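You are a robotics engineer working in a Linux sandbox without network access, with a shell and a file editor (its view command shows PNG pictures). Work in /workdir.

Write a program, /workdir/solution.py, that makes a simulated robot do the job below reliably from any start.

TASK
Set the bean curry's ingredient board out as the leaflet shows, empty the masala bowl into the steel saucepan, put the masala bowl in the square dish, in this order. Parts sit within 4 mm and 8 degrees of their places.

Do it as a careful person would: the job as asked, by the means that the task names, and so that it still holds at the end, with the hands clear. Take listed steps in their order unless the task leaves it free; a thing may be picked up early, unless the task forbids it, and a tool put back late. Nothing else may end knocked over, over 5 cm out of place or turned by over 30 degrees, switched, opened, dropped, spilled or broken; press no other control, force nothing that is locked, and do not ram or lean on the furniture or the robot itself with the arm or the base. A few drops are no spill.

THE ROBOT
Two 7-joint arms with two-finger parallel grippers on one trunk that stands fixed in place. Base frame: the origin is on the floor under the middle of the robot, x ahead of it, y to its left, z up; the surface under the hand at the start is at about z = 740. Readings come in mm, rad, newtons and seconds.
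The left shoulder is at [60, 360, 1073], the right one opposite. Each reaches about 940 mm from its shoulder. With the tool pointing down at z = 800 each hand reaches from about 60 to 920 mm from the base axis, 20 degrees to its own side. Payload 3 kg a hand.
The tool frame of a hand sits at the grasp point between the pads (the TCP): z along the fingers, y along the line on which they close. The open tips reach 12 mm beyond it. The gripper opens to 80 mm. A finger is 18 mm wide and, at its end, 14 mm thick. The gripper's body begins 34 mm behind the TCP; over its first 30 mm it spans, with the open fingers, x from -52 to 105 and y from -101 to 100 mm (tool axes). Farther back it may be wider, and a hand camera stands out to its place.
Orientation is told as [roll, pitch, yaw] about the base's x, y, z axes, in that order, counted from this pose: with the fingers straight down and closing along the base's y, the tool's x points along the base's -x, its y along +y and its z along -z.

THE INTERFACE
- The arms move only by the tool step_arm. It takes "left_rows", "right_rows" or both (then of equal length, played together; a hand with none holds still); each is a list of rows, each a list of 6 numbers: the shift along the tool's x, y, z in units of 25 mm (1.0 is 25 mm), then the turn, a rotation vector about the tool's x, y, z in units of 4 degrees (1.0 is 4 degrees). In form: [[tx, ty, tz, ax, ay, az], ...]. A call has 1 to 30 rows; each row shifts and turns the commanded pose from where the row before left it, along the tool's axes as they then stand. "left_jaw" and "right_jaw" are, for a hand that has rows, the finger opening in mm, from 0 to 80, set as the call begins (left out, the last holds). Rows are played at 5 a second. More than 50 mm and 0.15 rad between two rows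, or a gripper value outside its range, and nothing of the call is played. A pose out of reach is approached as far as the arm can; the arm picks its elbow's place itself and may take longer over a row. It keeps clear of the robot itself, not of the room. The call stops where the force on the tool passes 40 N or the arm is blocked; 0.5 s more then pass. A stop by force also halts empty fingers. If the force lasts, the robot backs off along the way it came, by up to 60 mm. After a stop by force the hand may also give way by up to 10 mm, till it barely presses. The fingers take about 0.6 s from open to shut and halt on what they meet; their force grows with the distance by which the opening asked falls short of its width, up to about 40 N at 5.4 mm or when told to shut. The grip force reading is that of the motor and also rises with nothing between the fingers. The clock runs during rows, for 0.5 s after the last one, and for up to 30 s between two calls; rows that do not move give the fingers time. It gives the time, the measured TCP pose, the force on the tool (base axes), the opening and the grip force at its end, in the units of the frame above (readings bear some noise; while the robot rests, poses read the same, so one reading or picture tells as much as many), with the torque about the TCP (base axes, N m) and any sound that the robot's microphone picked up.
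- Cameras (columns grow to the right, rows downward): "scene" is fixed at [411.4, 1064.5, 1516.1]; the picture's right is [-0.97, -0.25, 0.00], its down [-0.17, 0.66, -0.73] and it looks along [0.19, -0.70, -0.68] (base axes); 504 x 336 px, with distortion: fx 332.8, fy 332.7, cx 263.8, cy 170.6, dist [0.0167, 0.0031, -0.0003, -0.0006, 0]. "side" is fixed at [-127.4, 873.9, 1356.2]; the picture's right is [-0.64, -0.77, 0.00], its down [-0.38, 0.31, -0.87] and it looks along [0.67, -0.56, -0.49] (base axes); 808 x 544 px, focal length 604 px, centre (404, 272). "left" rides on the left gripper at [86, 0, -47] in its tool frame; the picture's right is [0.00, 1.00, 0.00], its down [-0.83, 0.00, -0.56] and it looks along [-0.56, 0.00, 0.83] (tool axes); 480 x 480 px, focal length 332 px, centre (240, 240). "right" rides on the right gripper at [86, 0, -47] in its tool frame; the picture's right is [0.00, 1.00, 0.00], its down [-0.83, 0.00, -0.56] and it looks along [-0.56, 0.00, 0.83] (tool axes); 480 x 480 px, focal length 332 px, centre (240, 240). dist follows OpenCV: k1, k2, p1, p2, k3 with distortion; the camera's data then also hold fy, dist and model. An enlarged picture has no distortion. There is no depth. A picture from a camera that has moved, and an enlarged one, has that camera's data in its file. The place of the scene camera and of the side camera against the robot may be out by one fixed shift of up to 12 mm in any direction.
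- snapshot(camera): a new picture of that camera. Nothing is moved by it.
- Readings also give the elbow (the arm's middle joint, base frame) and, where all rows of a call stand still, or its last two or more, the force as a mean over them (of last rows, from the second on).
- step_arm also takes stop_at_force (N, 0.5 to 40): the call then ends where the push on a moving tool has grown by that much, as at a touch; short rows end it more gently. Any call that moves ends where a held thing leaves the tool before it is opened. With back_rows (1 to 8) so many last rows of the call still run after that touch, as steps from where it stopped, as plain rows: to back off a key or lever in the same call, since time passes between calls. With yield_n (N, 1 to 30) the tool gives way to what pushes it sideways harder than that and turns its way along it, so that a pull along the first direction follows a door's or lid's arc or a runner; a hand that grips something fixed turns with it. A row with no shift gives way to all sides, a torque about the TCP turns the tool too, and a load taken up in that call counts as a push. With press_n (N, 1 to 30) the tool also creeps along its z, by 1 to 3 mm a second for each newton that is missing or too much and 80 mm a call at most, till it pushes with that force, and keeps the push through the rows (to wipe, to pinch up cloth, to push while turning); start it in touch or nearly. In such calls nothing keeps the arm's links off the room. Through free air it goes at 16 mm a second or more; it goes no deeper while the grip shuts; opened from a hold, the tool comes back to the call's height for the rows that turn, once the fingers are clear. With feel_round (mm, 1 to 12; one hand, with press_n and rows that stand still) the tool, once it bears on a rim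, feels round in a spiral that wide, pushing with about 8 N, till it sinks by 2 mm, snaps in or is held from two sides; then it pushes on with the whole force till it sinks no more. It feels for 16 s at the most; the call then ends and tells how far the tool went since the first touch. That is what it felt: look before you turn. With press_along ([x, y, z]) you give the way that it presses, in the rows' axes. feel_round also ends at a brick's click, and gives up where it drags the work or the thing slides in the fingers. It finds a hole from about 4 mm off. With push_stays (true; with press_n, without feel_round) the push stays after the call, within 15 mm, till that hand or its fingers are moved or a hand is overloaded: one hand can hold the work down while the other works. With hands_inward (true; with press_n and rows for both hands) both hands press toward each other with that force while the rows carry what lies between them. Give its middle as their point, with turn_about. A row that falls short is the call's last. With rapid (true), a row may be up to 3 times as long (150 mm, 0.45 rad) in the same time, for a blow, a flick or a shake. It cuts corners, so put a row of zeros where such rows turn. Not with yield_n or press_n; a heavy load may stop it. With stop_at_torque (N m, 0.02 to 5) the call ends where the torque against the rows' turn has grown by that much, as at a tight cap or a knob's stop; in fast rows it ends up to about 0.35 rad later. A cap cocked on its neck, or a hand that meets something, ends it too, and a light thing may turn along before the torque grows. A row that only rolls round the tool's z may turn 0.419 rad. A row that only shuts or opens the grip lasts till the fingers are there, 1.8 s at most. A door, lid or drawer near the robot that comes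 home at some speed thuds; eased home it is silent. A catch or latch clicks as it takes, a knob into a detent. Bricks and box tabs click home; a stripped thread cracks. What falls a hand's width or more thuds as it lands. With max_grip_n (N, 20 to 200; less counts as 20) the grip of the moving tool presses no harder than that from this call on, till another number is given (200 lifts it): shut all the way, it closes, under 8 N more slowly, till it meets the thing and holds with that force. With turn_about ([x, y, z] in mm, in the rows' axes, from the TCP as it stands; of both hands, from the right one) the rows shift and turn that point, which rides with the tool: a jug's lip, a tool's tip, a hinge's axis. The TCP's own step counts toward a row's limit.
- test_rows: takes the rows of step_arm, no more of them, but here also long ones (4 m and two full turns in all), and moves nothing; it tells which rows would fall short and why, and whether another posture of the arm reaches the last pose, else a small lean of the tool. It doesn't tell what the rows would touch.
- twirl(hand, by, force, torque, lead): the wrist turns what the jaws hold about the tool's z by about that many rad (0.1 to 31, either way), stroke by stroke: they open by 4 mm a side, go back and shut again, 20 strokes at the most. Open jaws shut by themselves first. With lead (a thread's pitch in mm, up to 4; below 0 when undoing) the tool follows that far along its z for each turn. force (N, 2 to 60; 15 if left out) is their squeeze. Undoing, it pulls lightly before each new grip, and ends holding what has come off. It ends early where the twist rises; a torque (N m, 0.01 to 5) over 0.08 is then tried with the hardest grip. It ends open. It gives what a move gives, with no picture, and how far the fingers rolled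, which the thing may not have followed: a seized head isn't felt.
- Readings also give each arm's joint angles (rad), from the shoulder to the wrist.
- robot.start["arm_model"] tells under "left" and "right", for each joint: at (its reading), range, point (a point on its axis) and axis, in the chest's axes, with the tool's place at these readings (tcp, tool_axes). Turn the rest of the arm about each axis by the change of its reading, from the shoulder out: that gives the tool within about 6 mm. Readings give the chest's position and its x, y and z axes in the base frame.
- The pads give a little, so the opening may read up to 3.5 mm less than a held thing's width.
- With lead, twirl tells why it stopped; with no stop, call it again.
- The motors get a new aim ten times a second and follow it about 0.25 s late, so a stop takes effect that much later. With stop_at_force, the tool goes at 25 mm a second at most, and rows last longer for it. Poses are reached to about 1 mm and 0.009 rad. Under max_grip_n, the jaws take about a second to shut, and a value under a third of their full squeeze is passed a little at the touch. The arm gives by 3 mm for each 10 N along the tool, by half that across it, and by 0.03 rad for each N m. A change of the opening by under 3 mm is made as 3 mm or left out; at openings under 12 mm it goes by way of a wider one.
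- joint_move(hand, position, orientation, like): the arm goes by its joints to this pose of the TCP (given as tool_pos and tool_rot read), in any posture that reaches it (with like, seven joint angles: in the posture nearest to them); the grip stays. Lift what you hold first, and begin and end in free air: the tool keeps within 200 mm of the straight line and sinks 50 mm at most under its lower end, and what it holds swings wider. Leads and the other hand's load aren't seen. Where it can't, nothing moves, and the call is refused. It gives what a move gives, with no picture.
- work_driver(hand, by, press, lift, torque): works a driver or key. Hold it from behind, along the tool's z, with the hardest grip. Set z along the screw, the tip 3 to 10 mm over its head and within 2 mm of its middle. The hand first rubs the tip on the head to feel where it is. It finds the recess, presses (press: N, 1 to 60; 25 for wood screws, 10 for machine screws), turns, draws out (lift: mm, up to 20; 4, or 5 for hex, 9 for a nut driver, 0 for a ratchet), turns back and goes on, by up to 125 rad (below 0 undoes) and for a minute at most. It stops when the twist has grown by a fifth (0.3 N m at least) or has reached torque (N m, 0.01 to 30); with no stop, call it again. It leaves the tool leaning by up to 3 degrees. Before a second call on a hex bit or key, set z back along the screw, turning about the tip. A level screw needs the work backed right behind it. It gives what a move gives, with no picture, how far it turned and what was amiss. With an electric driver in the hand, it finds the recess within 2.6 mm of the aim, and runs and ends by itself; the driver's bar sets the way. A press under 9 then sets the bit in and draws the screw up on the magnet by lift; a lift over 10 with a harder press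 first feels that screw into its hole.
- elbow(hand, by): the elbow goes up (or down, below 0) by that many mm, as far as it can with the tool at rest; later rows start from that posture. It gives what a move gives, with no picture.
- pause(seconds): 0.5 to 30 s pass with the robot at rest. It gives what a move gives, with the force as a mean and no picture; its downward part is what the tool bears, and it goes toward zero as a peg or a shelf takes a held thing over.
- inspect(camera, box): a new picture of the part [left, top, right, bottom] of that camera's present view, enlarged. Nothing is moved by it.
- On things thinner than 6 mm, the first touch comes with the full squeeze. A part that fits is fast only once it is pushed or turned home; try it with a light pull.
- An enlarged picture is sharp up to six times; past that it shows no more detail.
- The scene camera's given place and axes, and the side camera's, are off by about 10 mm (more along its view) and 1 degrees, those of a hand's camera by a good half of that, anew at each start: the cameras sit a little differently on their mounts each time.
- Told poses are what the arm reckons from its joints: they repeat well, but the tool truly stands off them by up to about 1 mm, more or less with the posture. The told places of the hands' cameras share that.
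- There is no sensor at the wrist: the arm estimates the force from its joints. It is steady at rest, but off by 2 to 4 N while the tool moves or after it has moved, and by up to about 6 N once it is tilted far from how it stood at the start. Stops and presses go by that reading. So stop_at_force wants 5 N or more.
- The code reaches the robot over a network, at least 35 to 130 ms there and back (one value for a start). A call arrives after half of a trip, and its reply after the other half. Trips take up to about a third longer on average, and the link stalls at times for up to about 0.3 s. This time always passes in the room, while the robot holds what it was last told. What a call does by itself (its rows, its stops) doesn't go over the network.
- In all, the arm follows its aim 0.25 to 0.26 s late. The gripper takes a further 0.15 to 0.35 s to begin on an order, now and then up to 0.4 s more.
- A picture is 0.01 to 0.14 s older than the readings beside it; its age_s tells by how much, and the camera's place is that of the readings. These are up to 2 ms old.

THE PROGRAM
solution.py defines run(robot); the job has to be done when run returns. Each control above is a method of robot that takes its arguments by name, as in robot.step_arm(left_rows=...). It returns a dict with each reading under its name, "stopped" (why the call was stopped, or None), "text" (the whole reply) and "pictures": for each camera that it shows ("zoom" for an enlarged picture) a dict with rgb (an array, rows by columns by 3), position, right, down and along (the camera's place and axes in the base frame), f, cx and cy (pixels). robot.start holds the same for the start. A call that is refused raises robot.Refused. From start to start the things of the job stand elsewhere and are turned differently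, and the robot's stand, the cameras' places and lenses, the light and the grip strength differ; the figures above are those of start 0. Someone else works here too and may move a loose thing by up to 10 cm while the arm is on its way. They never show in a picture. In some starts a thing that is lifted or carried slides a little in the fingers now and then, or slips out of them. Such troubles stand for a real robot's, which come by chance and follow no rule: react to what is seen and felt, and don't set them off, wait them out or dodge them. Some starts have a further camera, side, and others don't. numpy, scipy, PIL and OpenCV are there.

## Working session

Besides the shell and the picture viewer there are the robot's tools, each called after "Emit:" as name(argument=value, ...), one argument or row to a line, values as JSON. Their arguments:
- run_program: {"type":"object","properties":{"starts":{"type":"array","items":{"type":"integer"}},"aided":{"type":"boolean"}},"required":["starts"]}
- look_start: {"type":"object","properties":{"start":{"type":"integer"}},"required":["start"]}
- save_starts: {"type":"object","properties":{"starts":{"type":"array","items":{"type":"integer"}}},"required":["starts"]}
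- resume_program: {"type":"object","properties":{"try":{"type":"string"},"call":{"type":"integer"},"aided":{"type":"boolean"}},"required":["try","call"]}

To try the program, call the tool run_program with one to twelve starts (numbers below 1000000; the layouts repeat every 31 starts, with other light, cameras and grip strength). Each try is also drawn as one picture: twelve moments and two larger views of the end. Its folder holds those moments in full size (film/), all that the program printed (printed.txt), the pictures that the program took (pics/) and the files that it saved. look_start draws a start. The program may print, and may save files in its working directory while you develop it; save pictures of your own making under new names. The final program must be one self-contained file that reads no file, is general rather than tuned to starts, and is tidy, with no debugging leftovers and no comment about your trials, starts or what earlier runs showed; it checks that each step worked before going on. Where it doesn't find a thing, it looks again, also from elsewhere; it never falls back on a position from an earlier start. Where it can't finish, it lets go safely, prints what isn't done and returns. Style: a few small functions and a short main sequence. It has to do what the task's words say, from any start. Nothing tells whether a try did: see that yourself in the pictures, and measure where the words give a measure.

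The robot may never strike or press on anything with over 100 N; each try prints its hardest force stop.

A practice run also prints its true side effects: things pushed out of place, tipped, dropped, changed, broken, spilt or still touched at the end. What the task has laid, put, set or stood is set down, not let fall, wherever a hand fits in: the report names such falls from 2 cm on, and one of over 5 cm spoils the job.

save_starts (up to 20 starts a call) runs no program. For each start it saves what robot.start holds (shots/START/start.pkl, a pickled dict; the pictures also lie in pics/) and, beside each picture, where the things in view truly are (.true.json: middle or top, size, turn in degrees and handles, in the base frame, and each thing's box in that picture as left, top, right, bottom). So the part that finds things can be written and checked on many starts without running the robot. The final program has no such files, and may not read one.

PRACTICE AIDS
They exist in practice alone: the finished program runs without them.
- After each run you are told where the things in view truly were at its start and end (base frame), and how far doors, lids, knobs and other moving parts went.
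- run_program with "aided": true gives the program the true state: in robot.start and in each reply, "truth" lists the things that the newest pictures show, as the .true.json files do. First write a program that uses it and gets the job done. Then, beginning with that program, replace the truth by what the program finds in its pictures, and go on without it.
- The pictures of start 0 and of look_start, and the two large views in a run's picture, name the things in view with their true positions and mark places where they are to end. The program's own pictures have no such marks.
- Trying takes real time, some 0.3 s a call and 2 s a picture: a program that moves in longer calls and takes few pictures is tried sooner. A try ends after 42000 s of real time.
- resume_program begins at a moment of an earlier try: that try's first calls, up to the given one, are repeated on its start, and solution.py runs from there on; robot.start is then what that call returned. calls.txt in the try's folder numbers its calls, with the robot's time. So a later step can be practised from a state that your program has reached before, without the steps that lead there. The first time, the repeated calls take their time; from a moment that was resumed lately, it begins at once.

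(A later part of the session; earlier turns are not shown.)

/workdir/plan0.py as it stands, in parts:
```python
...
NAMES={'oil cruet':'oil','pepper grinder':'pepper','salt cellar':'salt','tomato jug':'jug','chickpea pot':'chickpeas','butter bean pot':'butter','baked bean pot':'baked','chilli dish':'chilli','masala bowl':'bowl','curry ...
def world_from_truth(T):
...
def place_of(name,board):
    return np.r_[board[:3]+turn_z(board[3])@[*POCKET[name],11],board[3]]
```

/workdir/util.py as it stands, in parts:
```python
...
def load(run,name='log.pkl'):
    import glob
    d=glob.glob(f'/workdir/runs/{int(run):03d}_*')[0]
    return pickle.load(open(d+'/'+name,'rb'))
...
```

Emit:
run_program(
  starts=[32,33,34,35,37,38,40,41,43,44,45,46],
  aided=true,
)

```text
start 32: the program crashed; ended at 214 s after 123 calls; force stops 0; side effects: cb jug is still touched; picture: runs/010_start32/film.png
truly, at the start (base frame, mm): ingredient board middle [570.0, -6.0, 749.0], turned 92.0 degrees; curry spoon middle [648.0, 262.0, 747.0], turned 21.0 degrees; oil cruet middle [781.0, 25.0, 797.0], turned 99.0 degrees; pepper grinder middle [812.0, 245.0, 795.0], turned -72.0 degrees; salt cellar middle [592.0, 449.0, 776.0], turned 98.0 degrees; tomato jug middle [800.0, -134.0, 778.0], turned -63.0 degrees; chickpea pot middle [458.0, 531.0, 765.0], turned -177.0 degrees; butter bean pot middle [457.0, 307.0, 765.0], turned 180.0 degrees; baked bean pot middle [597.0, 381.0, 765.0], turned 179.0 degrees; chilli dish middle [487.0, 426.0, 755.0], turned -104.0 degrees; masala bowl middle [472.0, -249.0, 757.0], turned -80.0 degrees; steel saucepan middle [709.0, -357.0, 796.0], turned 164.0 degrees; saucer top [471.0, -376.0, 744.0], turned -96.0 degrees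; cork mat middle [652.0, -308.0, 744.0], turned -91.0 degrees; square dish middle [471.0, -376.0, 746.0], turned -96.0 degrees
truly, at the end (base frame, mm): ingredient board middle [569.0, -8.0, 749.0], turned 93.0 degrees; curry spoon middle [648.0, 262.0, 747.0], turned 21.0 degrees; oil cruet middle [491.0, -141.0, 808.0], turned -57.0 degrees; pepper grinder middle [487.0, -58.0, 806.0], turned 113.0 degrees; salt cellar middle [592.0, 449.0, 776.0], turned 98.0 degrees; tomato jug middle [479.0, 116.0, 791.0], turned 95.0 degrees; chickpea pot middle [458.0, 531.0, 765.0], turned -177.0 degrees; butter bean pot middle [457.0, 307.0, 765.0], turned 180.0 degrees; baked bean pot middle [597.0, 381.0, 765.0], turned 179.0 degrees; chilli dish middle [487.0, 426.0, 755.0], turned -104.0 degrees; masala bowl middle [472.0, -249.0, 757.0], turned -80.0 degrees; steel saucepan middle [709.0, -357.0, 796.0], turned 164.0 degrees; saucer top [471.0, -376.0, 744.0], turned -96.0 degrees
Traceback (most recent call last):
  File "solution.py", line 351, in run
    if put(b,W,n,h,Bp): W[n]=goal; break
       ~~~^^^^^^^^^^^^
  File "solution.py", line 334, in put
    b.snap(h,'felt '+n); print(' felt',n,round(dz,1),b.measured(h)-Bp,r['stopped'][30:80],tr(b,n))
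                                                                      ~~~~~~~~~~~~^^^^^^^
TypeError: 'NoneType' object is not subscriptable

start 33: the program crashed; ended at 126 s after 72 calls; force stops 0; side effects: cb pepper is still touched; picture: runs/010_start33/film.png
truly, at the start (base frame, mm): ingredient board middle [594.0, 164.0, 749.0], turned -91.0 degrees; curry spoon middle [536.0, 397.0, 747.0], turned -5.0 degrees; oil cruet middle [694.0, 462.0, 797.0], turned 6.0 degrees; pepper grinder middle [494.0, 653.0, 795.0], turned 23.0 degrees; salt cellar middle [490.0, 474.0, 776.0], turned 59.0 degrees; tomato jug middle [788.0, 280.0, 778.0], turned -135.0 degrees; chickpea pot middle [672.0, 557.0, 765.0], turned -120.0 degrees; butter bean pot middle [399.0, 254.0, 765.0], turned 100.0 degrees; baked bean pot middle [795.0, 452.0, 765.0], turned 86.0 degrees; chilli dish middle [555.0, 566.0, 755.0], turned -154.0 degrees; masala bowl middle [502.0, -93.0, 757.0], turned -86.0 degrees; steel saucepan middle [738.0, -172.0, 795.0], turned -19.0 degrees; saucer top [487.0, -261.0, 744.0], turned -68.0 degrees
truly, at the end (base frame, mm): ingredient board middle [597.0, 165.0, 749.0], turned -91.0 degrees; curry spoon middle [536.0, 397.0, 747.0], turned -5.0 degrees; oil cruet middle [694.0, 462.0, 797.0], turned 6.0 degrees; pepper grinder middle [683.0, 207.0, 807.0], turned -90.0 degrees; salt cellar middle [490.0, 474.0, 776.0], turned 59.0 degrees; tomato jug middle [788.0, 280.0, 778.0], turned -135.0 degrees; chickpea pot middle [672.0, 557.0, 765.0], turned -120.0 degrees; butter bean pot middle [399.0, 254.0, 765.0], turned 100.0 degrees; baked bean pot middle [795.0, 452.0, 765.0], turned 86.0 degrees; chilli dish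 middle [555.0, 566.0, 755.0], turned -154.0 degrees; masala bowl middle [502.0, -93.0, 757.0], turned -86.0 degrees; steel saucepan middle [738.0, -172.0, 795.0], turned -19.0 degrees; saucer top [487.0, -261.0, 744.0], turned -68.0 degrees; leaflet middle [976.0, 226.0, 873.0], turned -90.0 degrees; cork mat middle [677.0, -150.0, 744.0], turned -81.0 degrees
Traceback (most recent call last):
  File "solution.py", line 351, in run
    if put(b,W,n,h,Bp): W[n]=goal; break
       ~~~^^^^^^^^^^^^
  File "solution.py", line 334, in put
    b.snap(h,'felt '+n); print(' felt',n,round(dz,1),b.measured(h)-Bp,r['stopped'][30:80],tr(b,n))
                                                                      ~~~~~~~~~~~~^^^^^^^
TypeError: 'NoneType' object is not subscriptable

start 34: the program ran to its end; ended at 401 s after 275 calls; force stops 0; side effects: none; picture: runs/010_start34/film.png
truly, at the start (base frame, mm): ingredient board middle [536.0, 10.0, 749.0], turned -90.0 degrees; curry spoon middle [519.0, 229.0, 747.0], turned 0.0 degrees; oil cruet middle [718.0, 131.0, 797.0], turned 172.0 degrees; pepper grinder middle [643.0, 486.0, 795.0], turned 51.0 degrees; salt cellar middle [706.0, 252.0, 776.0], turned 48.0 degrees; tomato jug middle [743.0, -43.0, 778.0], turned -97.0 degrees; chickpea pot middle [607.0, 408.0, 765.0], turned 170.0 degrees; butter bean pot middle [402.0, 350.0, 765.0], turned -113.0 degrees; baked bean pot middle [585.0, 320.0, 765.0], turned 82.0 degrees; chilli dish middle [421.0, 494.0, 755.0], turned -68.0 degrees; masala bowl middle [352.0, -86.0, 757.0], turned 0.0 degrees; steel saucepan middle [793.0, -273.0, 787.0], turned -99.0 degrees; saucer top [428.0, -314.0, 744.0], turned -167.0 degrees; cork mat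 middle [601.0, -295.0, 744.0], turned -90.0 degrees; square dish middle [428.0, -314.0, 746.0], turned -167.0 degrees
truly, at the end (base frame, mm): ingredient board middle [536.0, 10.0, 749.0], turned -90.0 degrees; curry spoon middle [450.0, 10.0, 758.0], turned -90.0 degrees; oil cruet middle [620.0, 140.0, 808.0], turned -110.0 degrees; pepper grinder middle [619.0, 57.0, 806.0], turned -90.0 degrees; salt cellar middle [620.0, -22.0, 787.0], turned -51.0 degrees; tomato jug middle [621.0, -119.0, 789.0], turned -91.0 degrees; chickpea pot middle [532.0, 139.0, 776.0], turned -99.0 degrees; butter bean pot middle [532.0, 53.0, 776.0], turned 10.0 degrees; baked bean pot middle [533.0, -32.0, 776.0], turned 90.0 degrees; chilli dish middle [532.0, -118.0, 766.0], turned 34.0 degrees; masala bowl middle [352.0, -86.0, 757.0], turned 0.0 degrees; steel saucepan middle [793.0, -273.0, 787.0], turned -99.0 degrees; saucer top [428.0, -314.0, 744.0], turned -167.0 degrees; square dish middle [428.0, -314.0, 746.0], turned -167.0 degrees; cork mat middle [601.0, -295.0, 744.0], turned -90.0 degrees
SLIP hover chilli 310.2 [-0.9  0.5  0.4 -5.8  2. ] open 54.7 54.4 36.3 ([532.0, -119.0, 785.0], 34.0, 2, [768.0, 801.0])

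start 35: the program crashed; ended at 189 s after 119 calls; force stops 0; side effects: cb jug is still touched; picture: runs/010_start35/film.png
truly, at the start (base frame, mm): ingredient board middle [586.0, 110.0, 749.0], turned -90.0 degrees; curry spoon middle [553.0, 357.0, 747.0], turned -4.0 degrees; oil cruet middle [521.0, 499.0, 797.0], turned 118.0 degrees; pepper grinder middle [422.0, 229.0, 795.0], turned -34.0 degrees; salt cellar middle [724.0, 351.0, 776.0], turned 91.0 degrees; tomato jug middle [776.0, 81.0, 778.0], turned 7.0 degrees; chickpea pot middle [693.0, 564.0, 765.0], turned 85.0 degrees; butter bean pot middle [577.0, 604.0, 765.0], turned 40.0 degrees; baked bean pot middle [818.0, 485.0, 765.0], turned -48.0 degrees; chilli dish middle [442.0, 507.0, 755.0], turned -85.0 degrees; masala bowl middle [418.0, 111.0, 757.0], turned -176.0 degrees; steel saucepan middle [761.0, -285.0, 795.0], turned -33.0 degrees; saucer top [465.0, -246.0, 744.0], turned 31.0 degrees
truly, at the end (base frame, mm): ingredient board middle [587.0, 111.0, 749.0], turned -90.0 degrees; curry spoon middle [553.0, 357.0, 747.0], turned -4.0 degrees; oil cruet middle [671.0, 239.0, 808.0], turned 160.0 degrees; pepper grinder middle [670.0, 158.0, 806.0], turned -90.0 degrees; salt cellar middle [724.0, 351.0, 776.0], turned 91.0 degrees; tomato jug middle [670.0, -20.0, 789.0], turned -85.0 degrees; chickpea pot middle [693.0, 564.0, 765.0], turned 85.0 degrees; butter bean pot middle [577.0, 604.0, 765.0], turned 40.0 degrees; baked bean pot middle [818.0, 485.0, 765.0], turned -48.0 degrees; chilli dish middle [442.0, 507.0, 755.0], turned -85.0 degrees; masala bowl middle [418.0, 111.0, 757.0], turned -176.0 degrees; steel saucepan middle [761.0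, -285.0, 795.0], turned -33.0 degrees; saucer top [465.0, -246.0, 744.0], turned 31.0 degrees; cork mat middle [654.0, -249.0, 744.0], turned -80.0 degrees; leaflet middle [943.0, 137.0, 873.0], turned -87.0 degrees; square dish middle [465.0, -246.0, 746.0], turned 31.0 degrees
Traceback (most recent call last):
  File "solution.py", line 351, in run
    if put(b,W,n,h,Bp): W[n]=goal; break
       ~~~^^^^^^^^^^^^
  File "solution.py", line 334, in put
    b.snap(h,'felt '+n); print(' felt',n,round(dz,1),b.measured(h)-Bp,r['stopped'][30:80],tr(b,n))
                                                                      ~~~~~~~~~~~~^^^^^^^
TypeError: 'NoneType' object is not subscriptable

start 37: the program ran to its end; ended at 386 s after 274 calls; force stops 0; side effects: none; picture: runs/010_start37/film.png
truly, at the start (base frame, mm): ingredient board middle [594.0, 151.0, 749.0], turned -90.0 degrees; curry spoon middle [534.0, 404.0, 747.0], turned -3.0 degrees; oil cruet middle [802.0, 53.0, 797.0], turned -63.0 degrees; pepper grinder middle [530.0, 588.0, 795.0], turned 99.0 degrees; salt cellar middle [803.0, 592.0, 776.0], turned 177.0 degrees; tomato jug middle [816.0, 294.0, 778.0], turned 61.0 degrees; chickpea pot middle [567.0, 671.0, 765.0], turned 138.0 degrees; butter bean pot middle [509.0, 509.0, 765.0], turned -79.0 degrees; baked bean pot middle [769.0, 410.0, 765.0], turned 48.0 degrees; chilli dish middle [666.0, 507.0, 755.0], turned -89.0 degrees; masala bowl middle [516.0, -92.0, 757.0], turned 152.0 degrees; steel saucepan middle [736.0, -250.0, 790.0], turned -8.0 degrees; saucer top [483.0, -225.0, 744.0], turned -116.0 degrees; square dish middle [483.0, -225.0, 746.0], turned -116.0 degrees; cork mat middle [659.0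, -146.0, 744.0], turned -84.0 degrees
truly, at the end (base frame, mm): ingredient board middle [594.0, 151.0, 749.0], turned -90.0 degrees; curry spoon middle [508.0, 151.0, 758.0], turned -90.0 degrees; oil cruet middle [677.0, 280.0, 808.0], turned -129.0 degrees; pepper grinder middle [678.0, 199.0, 806.0], turned 129.0 degrees; salt cellar middle [677.0, 120.0, 787.0], turned -100.0 degrees; tomato jug middle [679.0, 22.0, 789.0], turned -90.0 degrees; chickpea pot middle [590.0, 280.0, 776.0], turned -150.0 degrees; butter bean pot middle [590.0, 194.0, 776.0], turned -1.0 degrees; baked bean pot middle [591.0, 109.0, 776.0], turned 50.0 degrees; chilli dish middle [590.0, 22.0, 766.0], turned 40.0 degrees; masala bowl middle [516.0, -92.0, 757.0], turned 152.0 degrees; steel saucepan middle [736.0, -250.0, 790.0], turned -8.0 degrees; saucer top [483.0, -225.0, 744.0], turned -116.0 degrees; square dish middle [483.0, -225.0, 746.0], turned -116.0 degrees; cork mat middle [659.0, -146.0, 744.0], turned -84.0 degrees

start 38: the program ran to its end; ended at 428 s after 297 calls; force stops 0; side effects: none; picture: runs/010_start38/film.png
truly, at the start (base frame, mm): ingredient board middle [544.0, -11.0, 749.0], turned -92.0 degrees; curry spoon middle [420.0, 350.0, 747.0], turned 108.0 degrees; oil cruet middle [565.0, 218.0, 797.0], turned -28.0 degrees; pepper grinder middle [716.0, 253.0, 795.0], turned -119.0 degrees; salt cellar middle [785.0, 27.0, 776.0], turned -158.0 degrees; tomato jug middle [737.0, -159.0, 778.0], turned 94.0 degrees; chickpea pot middle [801.0, 278.0, 765.0], turned 180.0 degrees; butter bean pot middle [567.0, 459.0, 765.0], turned 60.0 degrees; baked bean pot middle [705.0, 371.0, 765.0], turned 86.0 degrees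; chilli dish middle [609.0, 348.0, 755.0], turned -40.0 degrees; masala bowl middle [467.0, -284.0, 757.0], turned 8.0 degrees; steel saucepan middle [760.0, -415.0, 795.0], turned -121.0 degrees; saucer top [466.0, -459.0, 744.0], turned -75.0 degrees; cork mat middle [754.0, -314.0, 744.0], turned -98.0 degrees
truly, at the end (base frame, mm): ingredient board middle [544.0, -11.0, 749.0], turned -92.0 degrees; curry spoon middle [458.0, -8.0, 758.0], turned -92.0 degrees; oil cruet middle [632.0, 115.0, 808.0], turned -92.0 degrees; pepper grinder middle [629.0, 33.0, 806.0], turned -92.0 degrees; salt cellar middle [626.0, -46.0, 787.0], turned -111.0 degrees; tomato jug middle [624.0, -144.0, 789.0], turned -92.0 degrees; chickpea pot middle [545.0, 118.0, 776.0], turned 168.0 degrees; butter bean pot middle [541.0, 32.0, 776.0], turned -2.0 degrees; baked bean pot middle [538.0, -54.0, 776.0], turned 88.0 degrees; chilli dish middle [535.0, -139.0, 766.0], turned -22.0 degrees; masala bowl middle [467.0, -284.0, 757.0], turned 8.0 degrees; steel saucepan middle [760.0, -415.0, 795.0], turned -121.0 degrees; saucer top [466.0, -459.0, 744.0], turned -75.0 degrees; square dish middle [466.0, -459.0, 746.0], turned -75.0 degrees; cork mat middle [754.0, -314.0, 744.0], turned -98.0 degrees
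go left [ 400  500 1150    0    0] err [-0. -0.  3. -0.  0.]  F [1.4, -0.9, 0.3] open 80.1 t 44.5 []
SLIP lift pepper 102.1 [  6.1   8.6 -41.7   7.   -1. ] open 38.8 31.8 0.0 ([720.0, 243.0, 795.0], -112.0, 0, [740.0, 851.0])
go left [ 716.  253.  960. -119.    0.] err [ -0.  -0. -85.   0.   0.] stopped in row 1 (left hand): the held thing left the tool; the comman F [1.5, 1.6, -0.7] open 31.8 t 102.8 []
LOST ([720.0, 243.0, 795.0], -112.0, 0, [740.0, 851.0])
go left [ 400  500 1150    0    0] err [ 3.  0. -2. -0.  0.]  F [1.4, 0.0, -1.2] open 21.7 t 412.9 []

start 40: the program ran to its end; ended at 431 s after 311 calls; force stops 0; side effects: none; picture: runs/010_start40/film.png
truly, at the start (base frame, mm): ingredient board middle [625.0, 117.0, 749.0], turned -89.0 degrees; curry spoon middle [591.0, 353.0, 747.0], turned 2.0 degrees; oil cruet middle [876.0, 202.0, 797.0], turned 171.0 degrees; pepper grinder middle [485.0, 617.0, 795.0], turned -178.0 degrees; salt cellar middle [655.0, 502.0, 776.0], turned 51.0 degrees; tomato jug middle [850.0, 94.0, 778.0], turned -50.0 degrees; chickpea pot middle [808.0, 293.0, 765.0], turned 149.0 degrees; butter bean pot middle [810.0, 406.0, 765.0], turned 80.0 degrees; baked bean pot middle [598.0, 591.0, 765.0], turned -170.0 degrees; chilli dish middle [506.0, 452.0, 755.0], turned -45.0 degrees; masala bowl middle [554.0, -132.0, 757.0], turned -160.0 degrees; steel saucepan middle [848.0, -326.0, 788.0], turned -65.0 degrees; saucer top [520.0, -258.0, 744.0], turned -85.0 degrees
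truly, at the end (base frame, mm): ingredient board middle [625.0, 117.0, 749.0], turned -89.0 degrees; curry spoon middle [539.0, 116.0, 758.0], turned -89.0 degrees; oil cruet middle [876.0, 202.0, 797.0], turned 171.0 degrees; pepper grinder middle [709.0, 166.0, 806.0], turned -149.0 degrees; salt cellar middle [708.0, 87.0, 787.0], turned -49.0 degrees; tomato jug middle [850.0, 94.0, 778.0], turned -50.0 degrees; chickpea pot middle [618.0, 245.0, 776.0], turned 80.0 degrees; butter bean pot middle [620.0, 160.0, 776.0], turned 41.0 degrees; baked bean pot middle [622.0, 74.0, 776.0], turned 1.0 degrees; chilli dish middle [623.0, -13.0, 766.0], turned -89.0 degrees; masala bowl middle [554.0, -132.0, 757.0], turned -160.0 degrees; steel saucepan middle [848.0, -326.0, 788.0], turned -65.0 degrees; saucer top [520.0, -258.0, 744.0], turned -85.0 degrees; square dish middle [520.0, -258.0, 746.0], turned -85.0 degrees; cork mat middle [728.0, -231.0, 744.0], turned -106.0 degrees
.4 -65.8   0. ] open 45.6 45.6 0.0 ([850.0, 94.0, 778.0], -50.0, 0, [740.0, 815.0])
LOST ([850.0, 94.0, 778.0], -50.0, 0, [740.0, 815.0])
go left [844. 101. 866.   0. -30.] err [ -30.   -7.   84. -108.   42.]  F [0.6, -0.5, 0.9] open 69.6 t 185.1 ['left hand out of reach, approached as far as the arm can: row 11 (row 11: the arm is stretched; short by 3.0 mm and 0.122 rad)']
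go left [844. 101. 796.   0. -30.] err [ -30.   -6.  149. -105.   41.]  F [0.1, -0.4, 0.9] open 69.6 t 187.0 ['left hand out of reach, approached as far as the arm can: row 1 (row 1: the arm is stretched; short by 5.0 mm and 0.052 rad)']
go left [844. 101. 796.   0. -30.] err [ -30.   -5.  144. -102.   40.]  F [0.5, -0.3, 1.0] open 45.6 t 188.4 ['left hand out of reach, approached as far as the arm can: row 1 (row 1: the arm is stretched; short by 5.0 mm and 0.052 rad)']
go left [844. 101. 836.   0. -30.] err [-31.  -5. 101. -98.  38.]  F [0.5, 0.0, 1.4] open 45.6 t 190.3 ['left hand out of reach, approached as far as the arm can: row 1 (row 1: the arm is stretched; short by 4.0 mm and 0.052 rad)']
SLIP lift jug 191.4 [ 2.2  1.5  3.8 -3.5  0. ] open 45.6 45.6 0.0 ([850.0, 94.0, 778.0], -50.0, 0, [740.0, 815.0])
SLIP hover jug 196.3 [ 54.6 125.2 114.1 -62.8   0. ] open 45.6 45.6 0.1 ([850.0, 94.0, 778.0], -50.0, 0, [740.0, 815.0])
LOST ([850.0, 94.0, 778.0], -50.0, 0, [740.0, 815.0])
go left [844. 101. 866.   0. -30.] err [ -29.   -7.   84. -107.   42.]  F [-0.7, -0.4, 0.9] open 69.6 t 209.2 ['left hand out of reach, approached as far as the arm can: row 11 (row 11: the arm is stretched; short by 2.0 mm and 0.105 rad)']
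go left [844. 101. 796.   0. -30.] err [ -30.   -6.  149. -105.   40.]  F [0.2, 0.3, 0.9] open 69.6 t 211.1 ['left hand out of reach, approached as far as the arm can: row 1 (row 1: the arm is stretched; short by 5.0 mm and 0.052 rad)']
go left [844. 101. 796.   0. -30.] err [-30.  -5. 139. -98.  38.]  F [0.3, 0.4, 2.1] open 45.6 t 212.6 ['left hand out of reach, approached as far as the arm can: row 2 (row 2: the arm is stretched; short by 10.0 mm and 0.122 rad)']
SLIP lift jug 218.4 [  8.9 -43.2  99.  -98.    0. ] open 45.6 45.6 0.1 ([850.0, 94.0, 778.0], -50.0, 0, [740.0, 815.0])
go left [ 807.   83.  921. -165.   34.] err [ 18.  11.  22.  94. -37.]  F [0.9, 0.2, 1.7] open 79.6 t 223.0 ['left hand out of reach, approached as far as the arm can: row 12 (row 12: the arm is stretched; short by 2.0 mm and 0.052 rad)']
LOST ([850.0, 94.0, 778.0], -50.0, 0, [740.0, 815.0])

start 41: the program ran to its end; ended at 425 s after 318 calls; force stops 0; side effects: none; picture: runs/010_start41/film.png
truly, at the start (base frame, mm): ingredient board middle [651.0, 149.0, 749.0], turned -89.0 degrees; curry spoon middle [632.0, 383.0, 747.0], turned -3.0 degrees; oil cruet middle [824.0, 313.0, 797.0], turned 2.0 degrees; pepper grinder middle [570.0, 455.0, 795.0], turned -94.0 degrees; salt cellar middle [525.0, 634.0, 776.0], turned -12.0 degrees; tomato jug middle [844.0, 116.0, 778.0], turned -104.0 degrees; chickpea pot middle [630.0, 550.0, 765.0], turned -90.0 degrees; butter bean pot middle [706.0, 502.0, 765.0], turned -93.0 degrees; baked bean pot middle [823.0, 489.0, 765.0], turned 100.0 degrees; chilli dish middle [517.0, 556.0, 755.0], turned -57.0 degrees; masala bowl middle [550.0, -103.0, 757.0], turned 28.0 degrees; steel saucepan middle [827.0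, -180.0, 795.0], turned -12.0 degrees; saucer top [528.0, -237.0, 744.0], turned -106.0 degrees; cork mat middle [710.0, -166.0, 744.0], turned -97.0 degrees; square dish middle [528.0, -237.0, 746.0], turned -106.0 degrees
truly, at the end (base frame, mm): ingredient board middle [651.0, 149.0, 749.0], turned -89.0 degrees; curry spoon middle [565.0, 148.0, 758.0], turned -89.0 degrees; oil cruet middle [733.0, 280.0, 808.0], turned -78.0 degrees; pepper grinder middle [735.0, 197.0, 806.0], turned -88.0 degrees; salt cellar middle [736.0, 119.0, 787.0], turned -99.0 degrees; tomato jug middle [844.0, 116.0, 778.0], turned -104.0 degrees; chickpea pot middle [645.0, 278.0, 776.0], turned -49.0 degrees; butter bean pot middle [647.0, 192.0, 776.0], turned -10.0 degrees; baked bean pot middle [648.0, 105.0, 776.0], turned 112.0 degrees; chilli dish middle [650.0, 20.0, 766.0], turned -89.0 degrees; masala bowl middle [550.0, -103.0, 757.0], turned 28.0 degrees; steel saucepan middle [827.0, -180.0, 795.0], turned -12.0 degrees; saucer top [528.0, -237.0, 744.0], turned -106.0 degrees; square dish middle [528.0, -237.0, 746.0], turned -106.0 degrees; cork mat middle [710.0, -166.0, 744.0], turned -97.0 degrees
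796. -54. -10.] err [-24. -11. 145. -52.  24.]  F [1.5, -0.9, -2.2] open 69.8 t 179.7 ['left hand out of reach, approached as far as the arm can: row 1 (row 1: the arm is stretched; short by 9.0 mm and 0.052 rad)']
go left [846. 125. 796. -54. -10.] err [-25. -10. 137. -50.  23.]  F [1.3, 0.4, -2.0] open 46.0 t 181.0 ['left hand out of reach, approached as far as the arm can: row 1 (row 1: the arm is stretched; short by 8.0 mm and 0.052 rad)']
go left [846. 125. 836. -54. -10.] err [-25.  -9.  90. -46.  21.]  F [1.2, 1.0, -1.3] open 46.0 t 183.0 ['left hand out of reach, approached as far as the arm can: row 1 (row 1: the arm is stretched; short by 7.0 mm and 0.052 rad)']
SLIP lift jug 184.0 [ 2.1  0.6  6.2 -3.   0. ] open 46.0 46.0 0.1 ([844.0, 116.0, 778.0], -104.0, 0, [740.0, 815.0])
SLIP hover jug 188.8 [ 36.  111.2 105.5 -64.5   0. ] open 46.0 46.0 0.1 ([844.0, 116.0, 778.0], -104.0, 0, [740.0, 815.0])
LOST ([844.0, 116.0, 778.0], -104.0, 0, [740.0, 815.0])
go left [846. 125. 866. -54. -10.] err [-24. -12.  83. -55.  25.]  F [1.7, -1.1, -0.8] open 69.8 t 200.4 ['left hand out of reach, approached as far as the arm can: row 9 (row 9: the arm is stretched; short by 3.0 mm and 0.087 rad)']
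go left [846. 125. 796. -54. -10.] err [-25. -11. 145. -52.  24.]  F [1.3, 0.1, -2.0] open 69.8 t 202.4 ['left hand out of reach, approached as far as the arm can: row 1 (row 1: the arm is stretched; short by 9.0 mm and 0.052 rad)']
go left [846. 125. 796. -54. -10.] err [-25. -10. 136. -49.  22.]  F [0.4, -0.6, -1.2] open 46.0 t 203.7 ['left hand out of reach, approached as far as the arm can: row 1 (row 1: the arm is stretched; short by 8.0 mm and 0.052 rad)']
go left [846. 125. 836. -54. -10.] err [-25. -10.  94. -47.  22.]  F [1.3, -1.8, -1.1] open 46.0 t 205.7 ['left hand out of reach, approached as far as the arm can: row 1 (row 1: the arm is stretched; short by 10.0 mm and 0.087 rad)']
SLIP lift jug 206.7 [ 1.1  0.4  3.3 -1.5  0. ] open 46.0 46.0 0.1 ([844.0, 116.0, 778.0], -104.0, 0, [740.0, 815.0])
SLIP hover jug 211.4 [ 37.1 111.5 105.3 -64.2   0. ] open 46.0 46.0 0.0 ([844.0, 116.0, 778.0], -104.0, 0, [740.0, 815.0])
LOST ([844.0, 116.0, 778.0], -104.0, 0, [740.0, 815.0])
 felt salt 5.6 [-0.4  0.  -0.2 -0.2 -0.1]  it sank and bears again, or is held from two side ([736.0, 119.0, 787.0], -99.0, 0, [751.0, 823.0])
 felt chickpeas 5.5 [-0.1 -0.1 -0.1  0.   0.3]  it sank and bears again, or is held from two side ([645.0, 278.0, 776.0], -49.0, 0, [751.0, 802.0])

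start 43: the program crashed; ended at 298 s after 196 calls; force stops 0; side effects: cb chickpeas is still touched; picture: runs/010_start43/film.png
truly, at the start (base frame, mm): ingredient board middle [639.0, 10.0, 749.0], turned -95.0 degrees; curry spoon middle [626.0, 238.0, 747.0], turned 0.0 degrees; oil cruet middle [819.0, -13.0, 797.0], turned -152.0 degrees; pepper grinder middle [675.0, 480.0, 795.0], turned -17.0 degrees; salt cellar middle [573.0, 390.0, 776.0], turned -114.0 degrees; tomato jug middle [864.0, -137.0, 778.0], turned -33.0 degrees; chickpea pot middle [854.0, 284.0, 765.0], turned 141.0 degrees; butter bean pot middle [589.0, 312.0, 765.0], turned -104.0 degrees; baked bean pot middle [723.0, 321.0, 765.0], turned 65.0 degrees; chilli dish middle [836.0, 417.0, 755.0], turned 46.0 degrees; masala bowl middle [522.0, -250.0, 757.0], turned 78.0 degrees; steel saucepan middle [897.0, -371.0, 788.0], turned -33.0 degrees; saucer top [570.0, -417.0, 744.0], turned -80.0 degrees
truly, at the end (base frame, mm): ingredient board middle [638.0, 6.0, 749.0], turned -95.0 degrees; curry spoon middle [626.0, 238.0, 747.0], turned 0.0 degrees; oil cruet middle [819.0, -13.0, 797.0], turned -152.0 degrees; pepper grinder middle [727.0, 46.0, 806.0], turned -95.0 degrees; salt cellar middle [720.0, -32.0, 787.0], turned -135.0 degrees; tomato jug middle [711.0, -129.0, 789.0], turned -95.0 degrees; chickpea pot middle [643.0, 134.0, 776.0], turned 41.0 degrees; butter bean pot middle [639.0, 49.0, 776.0], turned -45.0 degrees; baked bean pot middle [723.0, 321.0, 765.0], turned 65.0 degrees; chilli dish middle [836.0, 417.0, 755.0], turned 46.0 degrees; masala bowl middle [522.0, -250.0, 757.0], turned 78.0 degrees; steel saucepan middle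 [897.0, -371.0, 788.0], turned -33.0 degrees; saucer top [570.0, -417.0, 744.0], turned -80.0 degrees; leaflet middle [1039.0, 109.0, 873.0], turned -91.0 degrees; square dish middle [570.0, -417.0, 746.0], turned -80.0 degrees
go left [ 564.    8. 1011.   49.   15.] err [ 3. -0.  1.  0. -0.]  F [-0.6, 0.3, 0.3] open 79.9 t 19.2 []
go left [819. -13. 910.  -2. -20.] err [ -33.    1.   40. -129.   39.]  F [0.5, 0.4, 1.0] open 36.6 t 122.1 ['left hand out of reach, approached as far as the arm can: row 9 (row 9: the arm is stretched; short by 3.0 mm and 0.052 rad)']
go left [819. -13. 840.  -2. -20.] err [ -34.    1.  110. -128.   39.]  F [-1.8, -0.1, 1.1] open 36.6 t 124.1 ['left hand out of reach, approached as far as the arm can: row 1 (row 1: the arm is stretched; short by 5.0 mm and 0.105 rad)']
go left [819. -13. 840.  -2. -20.] err [ -35.    1.  109. -127.   39.]  F [-2.3, 0.0, 0.2] open 12.5 t 125.5 ['left hand out of reach, approached as far as the arm can: row 1 (row 1: the arm is stretched; short by 5.0 mm and 0.105 rad)']
go left [819. -13. 880.  -2. -20.] err [ -36.    1.   69. -126.   38.]  F [-1.2, 1.0, 1.1] open 12.5 t 127.6 ['left hand out of reach, approached as far as the arm can: row 1 (row 1: the arm is stretched; short by 4.0 mm and 0.105 rad)']
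go left [734. 131. 871. -95. -20.] err [  47. -142.   99.  -33.   39.]  F [-1.1, -0.2, 1.3] open 12.5 t 130.1 ['left hand out of reach, approached as far as the arm can: row 2 (row 2: the arm is stretched; short by 20.0 mm and 0.0 rad)']
SLIP hover oil 131.2 [ -0.5   3.1 -20.8  -0.9   0. ] open 12.5 12.5 0.1 ([819.0, -13.0, 797.0], -152.0, 0, [740.0, 854.0])
 BAD oil ([819.0, -13.0, 797.0], -152.0, 0, [740.0, 854.0])
MOVED at look jug 161.0 oil [733.9 131.2 751.  -95. ] [ 819.  -13.  740. -152.]
Traceback (most recent call last):
  File "solution.py", line 351, in run
    if put(b,W,n,h,Bp): W[n]=goal; break
       ~~~^^^^^^^^^^^^
  File "solution.py", line 334, in put
    b.snap(h,'felt '+n); print(' felt',n,round(dz,1),b.measured(h)-Bp,r['stopped'][30:80],tr(b,n))
                                                                      ~~~~~~~~~~~~^^^^^^^
TypeError: 'NoneType' object is not subscriptable

start 44: the program ran to its end; ended at 380 s after 275 calls; force stops 0; side effects: none; picture: runs/010_start44/film.png
truly, at the start (base frame, mm): ingredient board middle [516.0, 111.0, 749.0], turned -95.0 degrees; curry spoon middle [526.0, 338.0, 747.0], turned 0.0 degrees; oil cruet middle [616.0, 418.0, 797.0], turned 130.0 degrees; pepper grinder middle [534.0, 419.0, 795.0], turned -177.0 degrees; salt cellar middle [707.0, 503.0, 776.0], turned -94.0 degrees; tomato jug middle [751.0, -4.0, 778.0], turned -35.0 degrees; chickpea pot middle [473.0, 505.0, 765.0], turned -175.0 degrees; butter bean pot middle [415.0, 414.0, 765.0], turned 68.0 degrees; baked bean pot middle [737.0, 364.0, 765.0], turned -64.0 degrees; chilli dish middle [475.0, 608.0, 755.0], turned 63.0 degrees; masala bowl middle [374.0, -145.0, 757.0], turned -96.0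 degrees; steel saucepan middle [674.0, -247.0, 798.0], turned 176.0 degrees; saucer top [443.0, -254.0, 744.0], turned -103.0 degrees; cork mat middle [633.0, -221.0, 744.0], turned -101.0 degrees; square dish middle [443.0, -254.0, 746.0], turned -103.0 degrees
truly, at the end (base frame, mm): ingredient board middle [516.0, 111.0, 749.0], turned -95.0 degrees; curry spoon middle [430.0, 119.0, 758.0], turned -95.0 degrees; oil cruet middle [611.0, 233.0, 808.0], turned 175.0 degrees; pepper grinder middle [604.0, 150.0, 806.0], turned -125.0 degrees; salt cellar middle [596.0, 72.0, 787.0], turned -135.0 degrees; tomato jug middle [588.0, -25.0, 789.0], turned -95.0 degrees; chickpea pot middle [524.0, 240.0, 776.0], turned -94.0 degrees; butter bean pot middle [516.0, 155.0, 776.0], turned -175.0 degrees; baked bean pot middle [509.0, 68.0, 776.0], turned -65.0 degrees; chilli dish middle [500.0, -17.0, 766.0], turned 35.0 degrees; masala bowl middle [374.0, -145.0, 757.0], turned -96.0 degrees; steel saucepan middle [674.0, -247.0, 798.0], turned 176.0 degrees; saucer top [443.0, -254.0, 744.0], turned -103.0 degrees; square dish middle [443.0, -254.0, 746.0], turned -103.0 degrees; cork mat middle [633.0, -221.0, 744.0], turned -101.0 degrees
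SLIP hover spoon 353.9 [ 0.1  0.5 -2.4 -0.4  4. ] open 12.5 12.5 34.2 ([432.0, 118.0, 782.0], -95.0, 4, [770.0, 793.0])

start 45: the program ran to its end; ended at 449 s after 331 calls; force stops 0; side effects: none; picture: runs/010_start45/film.png
truly, at the start (base frame, mm): ingredient board middle [630.0, 120.0, 749.0], turned -91.0 degrees; curry spoon middle [624.0, 345.0, 747.0], turned 0.0 degrees; oil cruet middle [809.0, 285.0, 797.0], turned -177.0 degrees; pepper grinder middle [461.0, 227.0, 795.0], turned 93.0 degrees; salt cellar middle [803.0, 533.0, 776.0], turned 149.0 degrees; tomato jug middle [837.0, -45.0, 778.0], turned -145.0 degrees; chickpea pot middle [823.0, 430.0, 765.0], turned 156.0 degrees; butter bean pot middle [629.0, 430.0, 765.0], turned -99.0 degrees; baked bean pot middle [840.0, 138.0, 765.0], turned 20.0 degrees; chilli dish middle [533.0, 428.0, 755.0], turned -58.0 degrees; masala bowl middle [581.0, -117.0, 757.0], turned -86.0 degrees; steel saucepan middle [837.0, -285.0, 787.0], turned 10.0 degrees; saucer top [505.0, -273.0, 744.0], turned -94.0 degrees
truly, at the end (base frame, mm): ingredient board middle [630.0, 120.0, 749.0], turned -91.0 degrees; curry spoon middle [544.0, 122.0, 758.0], turned -91.0 degrees; oil cruet middle [716.0, 247.0, 808.0], turned 119.0 degrees; pepper grinder middle [715.0, 166.0, 806.0], turned 169.0 degrees; salt cellar middle [714.0, 88.0, 787.0], turned 179.0 degrees; tomato jug middle [837.0, -45.0, 778.0], turned -145.0 degrees; chickpea pot middle [628.0, 250.0, 776.0], turned 99.0 degrees; butter bean pot middle [627.0, 163.0, 776.0], turned -1.0 degrees; baked bean pot middle [626.0, 77.0, 776.0], turned 50.0 degrees; chilli dish middle [624.0, -9.0, 766.0], turned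 -91.0 degrees; masala bowl middle [581.0, -117.0, 757.0], turned -86.0 degrees; steel saucepan middle [837.0, -285.0, 787.0], turned 10.0 degrees; saucer top [505.0, -273.0, 744.0], turned -94.0 degrees; square dish middle [505.0, -273.0, 746.0], turned -94.0 degrees; cork mat middle [683.0, -290.0, 744.0], turned -82.0 degrees
46.0 46.0 0.0 ([837.0, -45.0, 778.0], -145.0, 0, [740.0, 815.0])
LOST ([837.0, -45.0, 778.0], -145.0, 0, [740.0, 815.0])
go right [844. -40. 866.  25. -30.] err [-33.  -0.  83. 106.  44.]  F [-0.2, -0.1, 0.0] open 69.9 t 199.4 ['right hand out of reach, approached as far as the arm can: row 9 (row 9: the arm is stretched; short by 3.0 mm and 0.052 rad)']
go right [844. -40. 796.  25. -30.] err [-33.  -0. 153. 106.  44.]  F [-0.6, -0.9, -0.4] open 69.9 t 201.3 ['right hand out of reach, approached as far as the arm can: row 1 (row 1: the arm is stretched; short by 9.0 mm and 0.105 rad)']
go right [844. -40. 796.  25. -30.] err [-33.  -2. 151. 105.  44.]  F [0.0, -0.7, -0.3] open 46.0 t 202.5 ['right hand out of reach, approached as far as the arm can: row 1 (row 1: the arm is stretched; short by 8.0 mm and 0.105 rad)']
go right [844. -40. 836.  25. -30.] err [-33.  -3. 111. 104.  43.]  F [0.0, 0.1, 0.2] open 46.0 t 204.6 ['right hand out of reach, approached as far as the arm can: row 1 (row 1: the arm is stretched; short by 6.0 mm and 0.105 rad)']
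SLIP hover jug 210.4 [  -1.  -114.7  119.8   51.     0. ] open 46.0 46.0 0.2 ([837.0, -45.0, 778.0], -145.0, 0, [740.0, 815.0])
LOST ([837.0, -45.0, 778.0], -145.0, 0, [740.0, 815.0])
go right [844. -40. 866.  25. -30.] err [-31.  -1.  84. 106.  44.]  F [-2.2, -0.2, -1.7] open 69.9 t 222.6 ['right hand out of reach, approached as far as the arm can: row 9 (row 9: the arm is stretched; short by 2.0 mm and 0.052 rad)']
go right [844. -40. 796.  25. -30.] err [-32.  -0. 152. 106.  44.]  F [-1.8, -1.1, -1.6] open 69.9 t 224.6 ['right hand out of reach, approached as far as the arm can: row 1 (row 1: the arm is stretched; short by 8.0 mm and 0.105 rad)']
go right [844. -40. 796.  25. -30.] err [-33.  -1. 152. 105.  43.]  F [-1.2, -1.9, -1.3] open 46.0 t 226.0 ['right hand out of reach, approached as far as the arm can: row 1 (row 1: the arm is stretched; short by 8.0 mm and 0.105 rad)']
go right [844. -40. 836.  25. -30.] err [-33.  -1. 110. 104.  43.]  F [-0.6, -0.9, -1.0] open 46.0 t 227.9 ['right hand out of reach, approached as far as the arm can: row 1 (row 1: the arm is stretched; short by 6.0 mm and 0.105 rad)']
SLIP hover jug 233.8 [   0.  -115.1  120.6   51.2    0. ] open 46.0 46.0 0.1 ([837.0, -45.0, 778.0], -145.0, 0, [740.0, 815.0])
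LOST ([837.0, -45.0, 778.0], -145.0, 0, [740.0, 815.0])
SLIP hover spoon 423.1 [ 0.3 -0.8 -1.7 -0.1  4. ] open 12.7 12.7 28.3 ([544.0, 121.0, 784.0], -91.0, 4, [773.0, 794.0])

start 46: the program ran to its end; ended at 432 s after 315 calls; force stops 0; side effects: none; picture: runs/010_start46/film.png
truly, at the start (base frame, mm): ingredient board middle [636.0, 60.0, 749.0], turned -90.0 degrees; curry spoon middle [612.0, 287.0, 747.0], turned 3.0 degrees; oil cruet middle [802.0, 290.0, 797.0], turned 92.0 degrees; pepper grinder middle [660.0, 501.0, 795.0], turned -81.0 degrees; salt cellar middle [833.0, 366.0, 776.0], turned -34.0 degrees; tomato jug middle [813.0, -18.0, 778.0], turned -105.0 degrees; chickpea pot middle [829.0, 176.0, 765.0], turned -38.0 degrees; butter bean pot middle [522.0, 363.0, 765.0], turned -9.0 degrees; baked bean pot middle [783.0, 473.0, 765.0], turned -82.0 degrees; chilli dish middle [633.0, 408.0, 755.0], turned -25.0 degrees; masala bowl middle [547.0, -235.0, 757.0], turned -122.0 degrees; steel saucepan middle [811.0, -276.0, 795.0], turned -27.0 degrees; saucer top [555.0, -351.0, 744.0], turned -90.0 degrees; square dish middle [555.0, -351.0, 746.0], turned -90.0 degrees; cork mat middle [753.0, -246.0, 744.0], turned -89.0 degrees
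truly, at the end (base frame, mm): ingredient board middle [636.0, 60.0, 749.0], turned -90.0 degrees; curry spoon middle [550.0, 60.0, 758.0], turned -90.0 degrees; oil cruet middle [721.0, 189.0, 808.0], turned 49.0 degrees; pepper grinder middle [720.0, 106.0, 806.0], turned -90.0 degrees; salt cellar middle [721.0, 28.0, 787.0], turned -21.0 degrees; tomato jug middle [813.0, -18.0, 778.0], turned -105.0 degrees; chickpea pot middle [633.0, 188.0, 776.0], turned 90.0 degrees; butter bean pot middle [632.0, 102.0, 776.0], turned 0.0 degrees; baked bean pot middle [632.0, 16.0, 776.0], turned 40.0 degrees; chilli dish middle [633.0, -69.0, 766.0], turned -90.0 degrees; masala bowl middle [547.0, -235.0, 757.0], turned -122.0 degrees; steel saucepan middle [811.0, -276.0, 795.0], turned -27.0 degrees; saucer top [555.0, -351.0, 744.0], turned -90.0 degrees; square dish middle [555.0, -351.0, 746.0], turned -90.0 degrees; cork mat middle [753.0, -246.0, 744.0], turned -89.0 degrees
 ([813.0, -18.0, 778.0], -105.0, 0, [740.0, 815.0])
LOST ([813.0, -18.0, 778.0], -105.0, 0, [740.0, 815.0])
go right [815.  -9. 866.  45. -20.] err [-30.   7.  83.  79.  36.]  F [-0.5, -0.1, 0.5] open 70.0 t 176.1 ['right hand out of reach, approached as far as the arm can: row 8 (row 8: the arm is stretched; short by 3.0 mm and 0.052 rad)']
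go right [815.  -9. 796.  45. -20.] err [-31.   6. 151.  78.  35.]  F [-0.3, -0.3, 0.3] open 70.0 t 178.2 ['right hand out of reach, approached as far as the arm can: row 1 (row 1: the arm is stretched; short by 10.0 mm and 0.087 rad)']
go right [815.  -9. 796.  45. -20.] err [-31.   6. 148.  76.  35.]  F [-0.6, 0.1, 0.5] open 46.1 t 179.7 ['right hand out of reach, approached as far as the arm can: row 1 (row 1: the arm is stretched; short by 9.0 mm and 0.087 rad)']
go right [815.  -9. 836.  45. -20.] err [-32.   5. 107.  75.  34.]  F [-0.9, -0.7, 0.2] open 46.1 t 181.7 ['right hand out of reach, approached as far as the arm can: row 1 (row 1: the arm is stretched; short by 8.0 mm and 0.105 rad)']
SLIP hover jug 187.8 [109.2 -43.2 117.2  61.7   0. ] open 46.1 46.1 0.1 ([813.0, -18.0, 778.0], -105.0, 0, [740.0, 815.0])
LOST ([813.0, -18.0, 778.0], -105.0, 0, [740.0, 815.0])
go right [815.  -9. 866.  45. -20.] err [-29.   7.  84.  79.  35.]  F [-0.8, -0.8, -0.3] open 70.0 t 199.4 ['right hand out of reach, approached as far as the arm can: row 8 (row 8: the arm is stretched; short by 3.0 mm and 0.052 rad)']
go right [815.  -9. 796.  45. -20.] err [-30.   7. 152.  78.  35.]  F [-0.1, 0.0, 1.0] open 70.0 t 201.4 ['right hand out of reach, approached as far as the arm can: row 1 (row 1: the arm is stretched; short by 11.0 mm and 0.105 rad)']
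go right [815.  -9. 796.  45. -20.] err [-31.   7. 149.  77.  34.]  F [-0.8, 0.4, 0.9] open 46.1 t 202.8 ['right hand out of reach, approached as far as the arm can: row 1 (row 1: the arm is stretched; short by 9.0 mm and 0.087 rad)']
go right [815.  -9. 836.  45. -20.] err [-32.   6. 107.  76.  34.]  F [-0.2, 0.2, 1.7] open 46.1 t 204.8 ['right hand out of reach, approached as far as the arm can: row 1 (row 1: the arm is stretched; short by 7.0 mm and 0.087 rad)']
SLIP hover jug 210.7 [110.  -44.  118.2  61.9   0. ] open 46.1 46.1 0.1 ([813.0, -18.0, 778.0], -105.0, 0, [740.0, 815.0])
LOST ([813.0, -18.0, 778.0], -105.0, 0, [740.0, 815.0])
 felt chickpeas 7.2 [-0.3  0.8  1.3 -0.5  0.7]  it sank and bears again, or is held from two side ([633.0, 189.0, 776.0], 90.0, 0, [751.0, 801.0])
```

```bash
cd /workdir
grep -H "MOVED\|felt\|BAD" runs/010_*/printed.txt | cut -c1-220; cat > /tmp/a.py <<'E'
import sys; sys.path.insert(0,'/workdir')
from util import *
exec(open('plan0.py').read())
np.set_printoptions(suppress=True,precision=1,linewidth=170)
for s,n in((32,'jug'),(33,'pepper'),(35,'jug'),(43,'chickpeas')):
    L=pickle.load(open(f'runs/010_start{s}/log.pkl','rb'))
    for e in L:
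        if e['tag'] in[t+' '+n for t in('hover','down','felt')]:
            W=world_from_truth(e['truth']); h=e['cam']; a=[a for a in e['truth'] if NAMES.get(a['name'])==n][0]
            print(s,e['tag'],e['r']['time'],e['r'][h+'_tool_pos'],np.degrees(e['r'][h+'_tool_rot']),'thing',W[n],a['tilt'],'pocket',place_of(n,W['board']),e['r'][h+'_force'])
            if 'felt' in e['tag']: print([l for l in e['r']['text'].split('\n') if not l.startswith(('left_','right_','chest','time'))][1:])
E
python3 /tmp/a.py
```

```text
runs/010_start32/printed.txt:    b.snap(h,'felt '+n); print(' felt',n,round(dz,1),b.measured(h)-Bp,r['stopped'][30:80],tr(b,n))
runs/010_start33/printed.txt:    b.snap(h,'felt '+n); print(' felt',n,round(dz,1),b.measured(h)-Bp,r['stopped'][30:80],tr(b,n))
runs/010_start35/printed.txt:    b.snap(h,'felt '+n); print(' felt',n,round(dz,1),b.measured(h)-Bp,r['stopped'][30:80],tr(b,n))
runs/010_start40/printed.txt: BAD oil ([876.0, 202.0, 797.0], 171.0, 0, [740.0, 854.0])
runs/010_start40/printed.txt:MOVED at look jug 156.8 oil [706.7 247.4 751.  -89. ] [876. 202. 740. 171.]
runs/010_start41/printed.txt: felt pepper 5.9 [0.2 0.9 0.2 0.1 0.2]  it sank and bears again, or is held from two side ([735.0, 197.0, 807.0], -88.0, 0, [751.0, 862.0])
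runs/010_start41/printed.txt: felt salt 5.6 [-0.4  0.  -0.2 -0.2 -0.1]  it sank and bears again, or is held from two side ([736.0, 119.0, 787.0], -99.0, 0, [751.0, 823.0])
runs/010_start41/printed.txt: felt chickpeas 5.5 [-0.1 -0.1 -0.1  0.   0.3]  it sank and bears again, or is held from two side ([645.0, 278.0, 776.0], -49.0, 0, [751.0, 802.0])
runs/010_start43/printed.txt: BAD oil ([819.0, -13.0, 797.0], -152.0, 0, [740.0, 854.0])
runs/010_start43/printed.txt:MOVED at look jug 161.0 oil [733.9 131.2 751.  -95. ] [ 819.  -13.  740. -152.]
runs/010_start43/printed.txt:    b.snap(h,'felt '+n); print(' felt',n,round(dz,1),b.measured(h)-Bp,r['stopped'][30:80],tr(b,n))
runs/010_start46/printed.txt: felt chickpeas 7.2 [-0.3  0.8  1.3 -0.5  0.7]  it sank and bears again, or is held from two side ([633.0, 189.0, 776.0], 90.0, 0, [751.0, 801.0])
32 hover jug 193.4 [482.2, 110.4, 827.5] [ -0.1 -20.2 141.7] thing [483.3 111.  771.   92. ] 0 pocket [481.9 110.  751.   92. ] [-0.5, -1.2, -2.2]
32 down jug 195.5 [481.9, 110.1, 813.5] [ -0.1 -20.2 142.2] thing [483.5 111.  757.   93. ] 1 pocket [481.9 110.  751.   92. ] [-0.1, -0.7, -2.3]
32 felt jug 213.3 [479.4, 105.1, 807.3] [ -0.1 -19.9 141.3] thing [479.8 107.  750.   95. ] 4 pocket [478.9 106.4 751.   93. ] [-0.8, 0.1, 2.9]
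['the right tool went since the first touch: [-2.3, -5.2, -0.2]']
33 hover pepper 106.3 [680.1, 210.2, 856.1] [  0.2  -0.1 -90.9] thing [680. 212. 771. -91.] 1 pocket [678.8 209.5 751.  -91. ] [-1.0, -1.0, -1.5]
33 down pepper 108.3 [679.2, 209.6, 843.1] [  0.2  -0.1 -90.9] thing [679. 211. 757. -91.] 1 pocket [678.8 209.5 751.  -91. ] [-1.9, -0.9, 0.2]
33 felt pepper 126.3 [683.3, 204.6, 836.3] [  0.5   0.8 -90.5] thing [683. 207. 751. -90.] 2 pocket [681.8 210.5 751.  -91. ] [1.6, 3.9, 3.9]
['the left tool went since the first touch: [3.6, -4.4, -0.4]']
35 hover jug 168.8 [669.9, -8.3, 827.6] [   0.   -10.1 -110.1] thing [671.  -8. 771. -90.] 0 pocket [670.  -9. 751. -90.] [1.5, 1.2, -1.2]
35 down jug 170.9 [670.1, -9.2, 812.6] [   0.   -10.1 -110.1] thing [671.  -9. 757. -90.] 0 pocket [670.  -9. 751. -90.] [0.4, -0.3, -1.3]
35 felt jug 189.2 [668.7, -12.5, 807.0] [   0.4   -9.7 -105.9] thing [669.2 -11.  750.  -85. ] 2 pocket [671.  -8. 751. -90.] [7.1, 2.4, 3.2]
['the left tool went since the first touch: [-1.3, -2.8, 0.2]']
43 hover chickpeas 278.4 [646.4, 138.6, 807.7] [ -0.2 -20.  -94.9] thing [647. 139. 772.  35.] 0 pocket [646.3 138.9 751.  -95. ] [-1.3, 0.3, -2.6]
43 down chickpeas 280.5 [646.7, 137.7, 792.0] [ -0.3 -20.  -94.9] thing [647. 138. 756.  35.] 0 pocket [646.3 138.9 751.  -95. ] [-1.7, 1.4, -2.7]
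43 felt chickpeas 298.1 [643.2, 133.8, 786.4] [  0.4 -20.  -90.8] thing [643. 134. 751.  41.] 0 pocket [645.3 134.9 751.  -95. ] [4.5, 4.7, 3.5]
['the left tool went since the first touch: [-3.2, -4.6, -0.7]']
```

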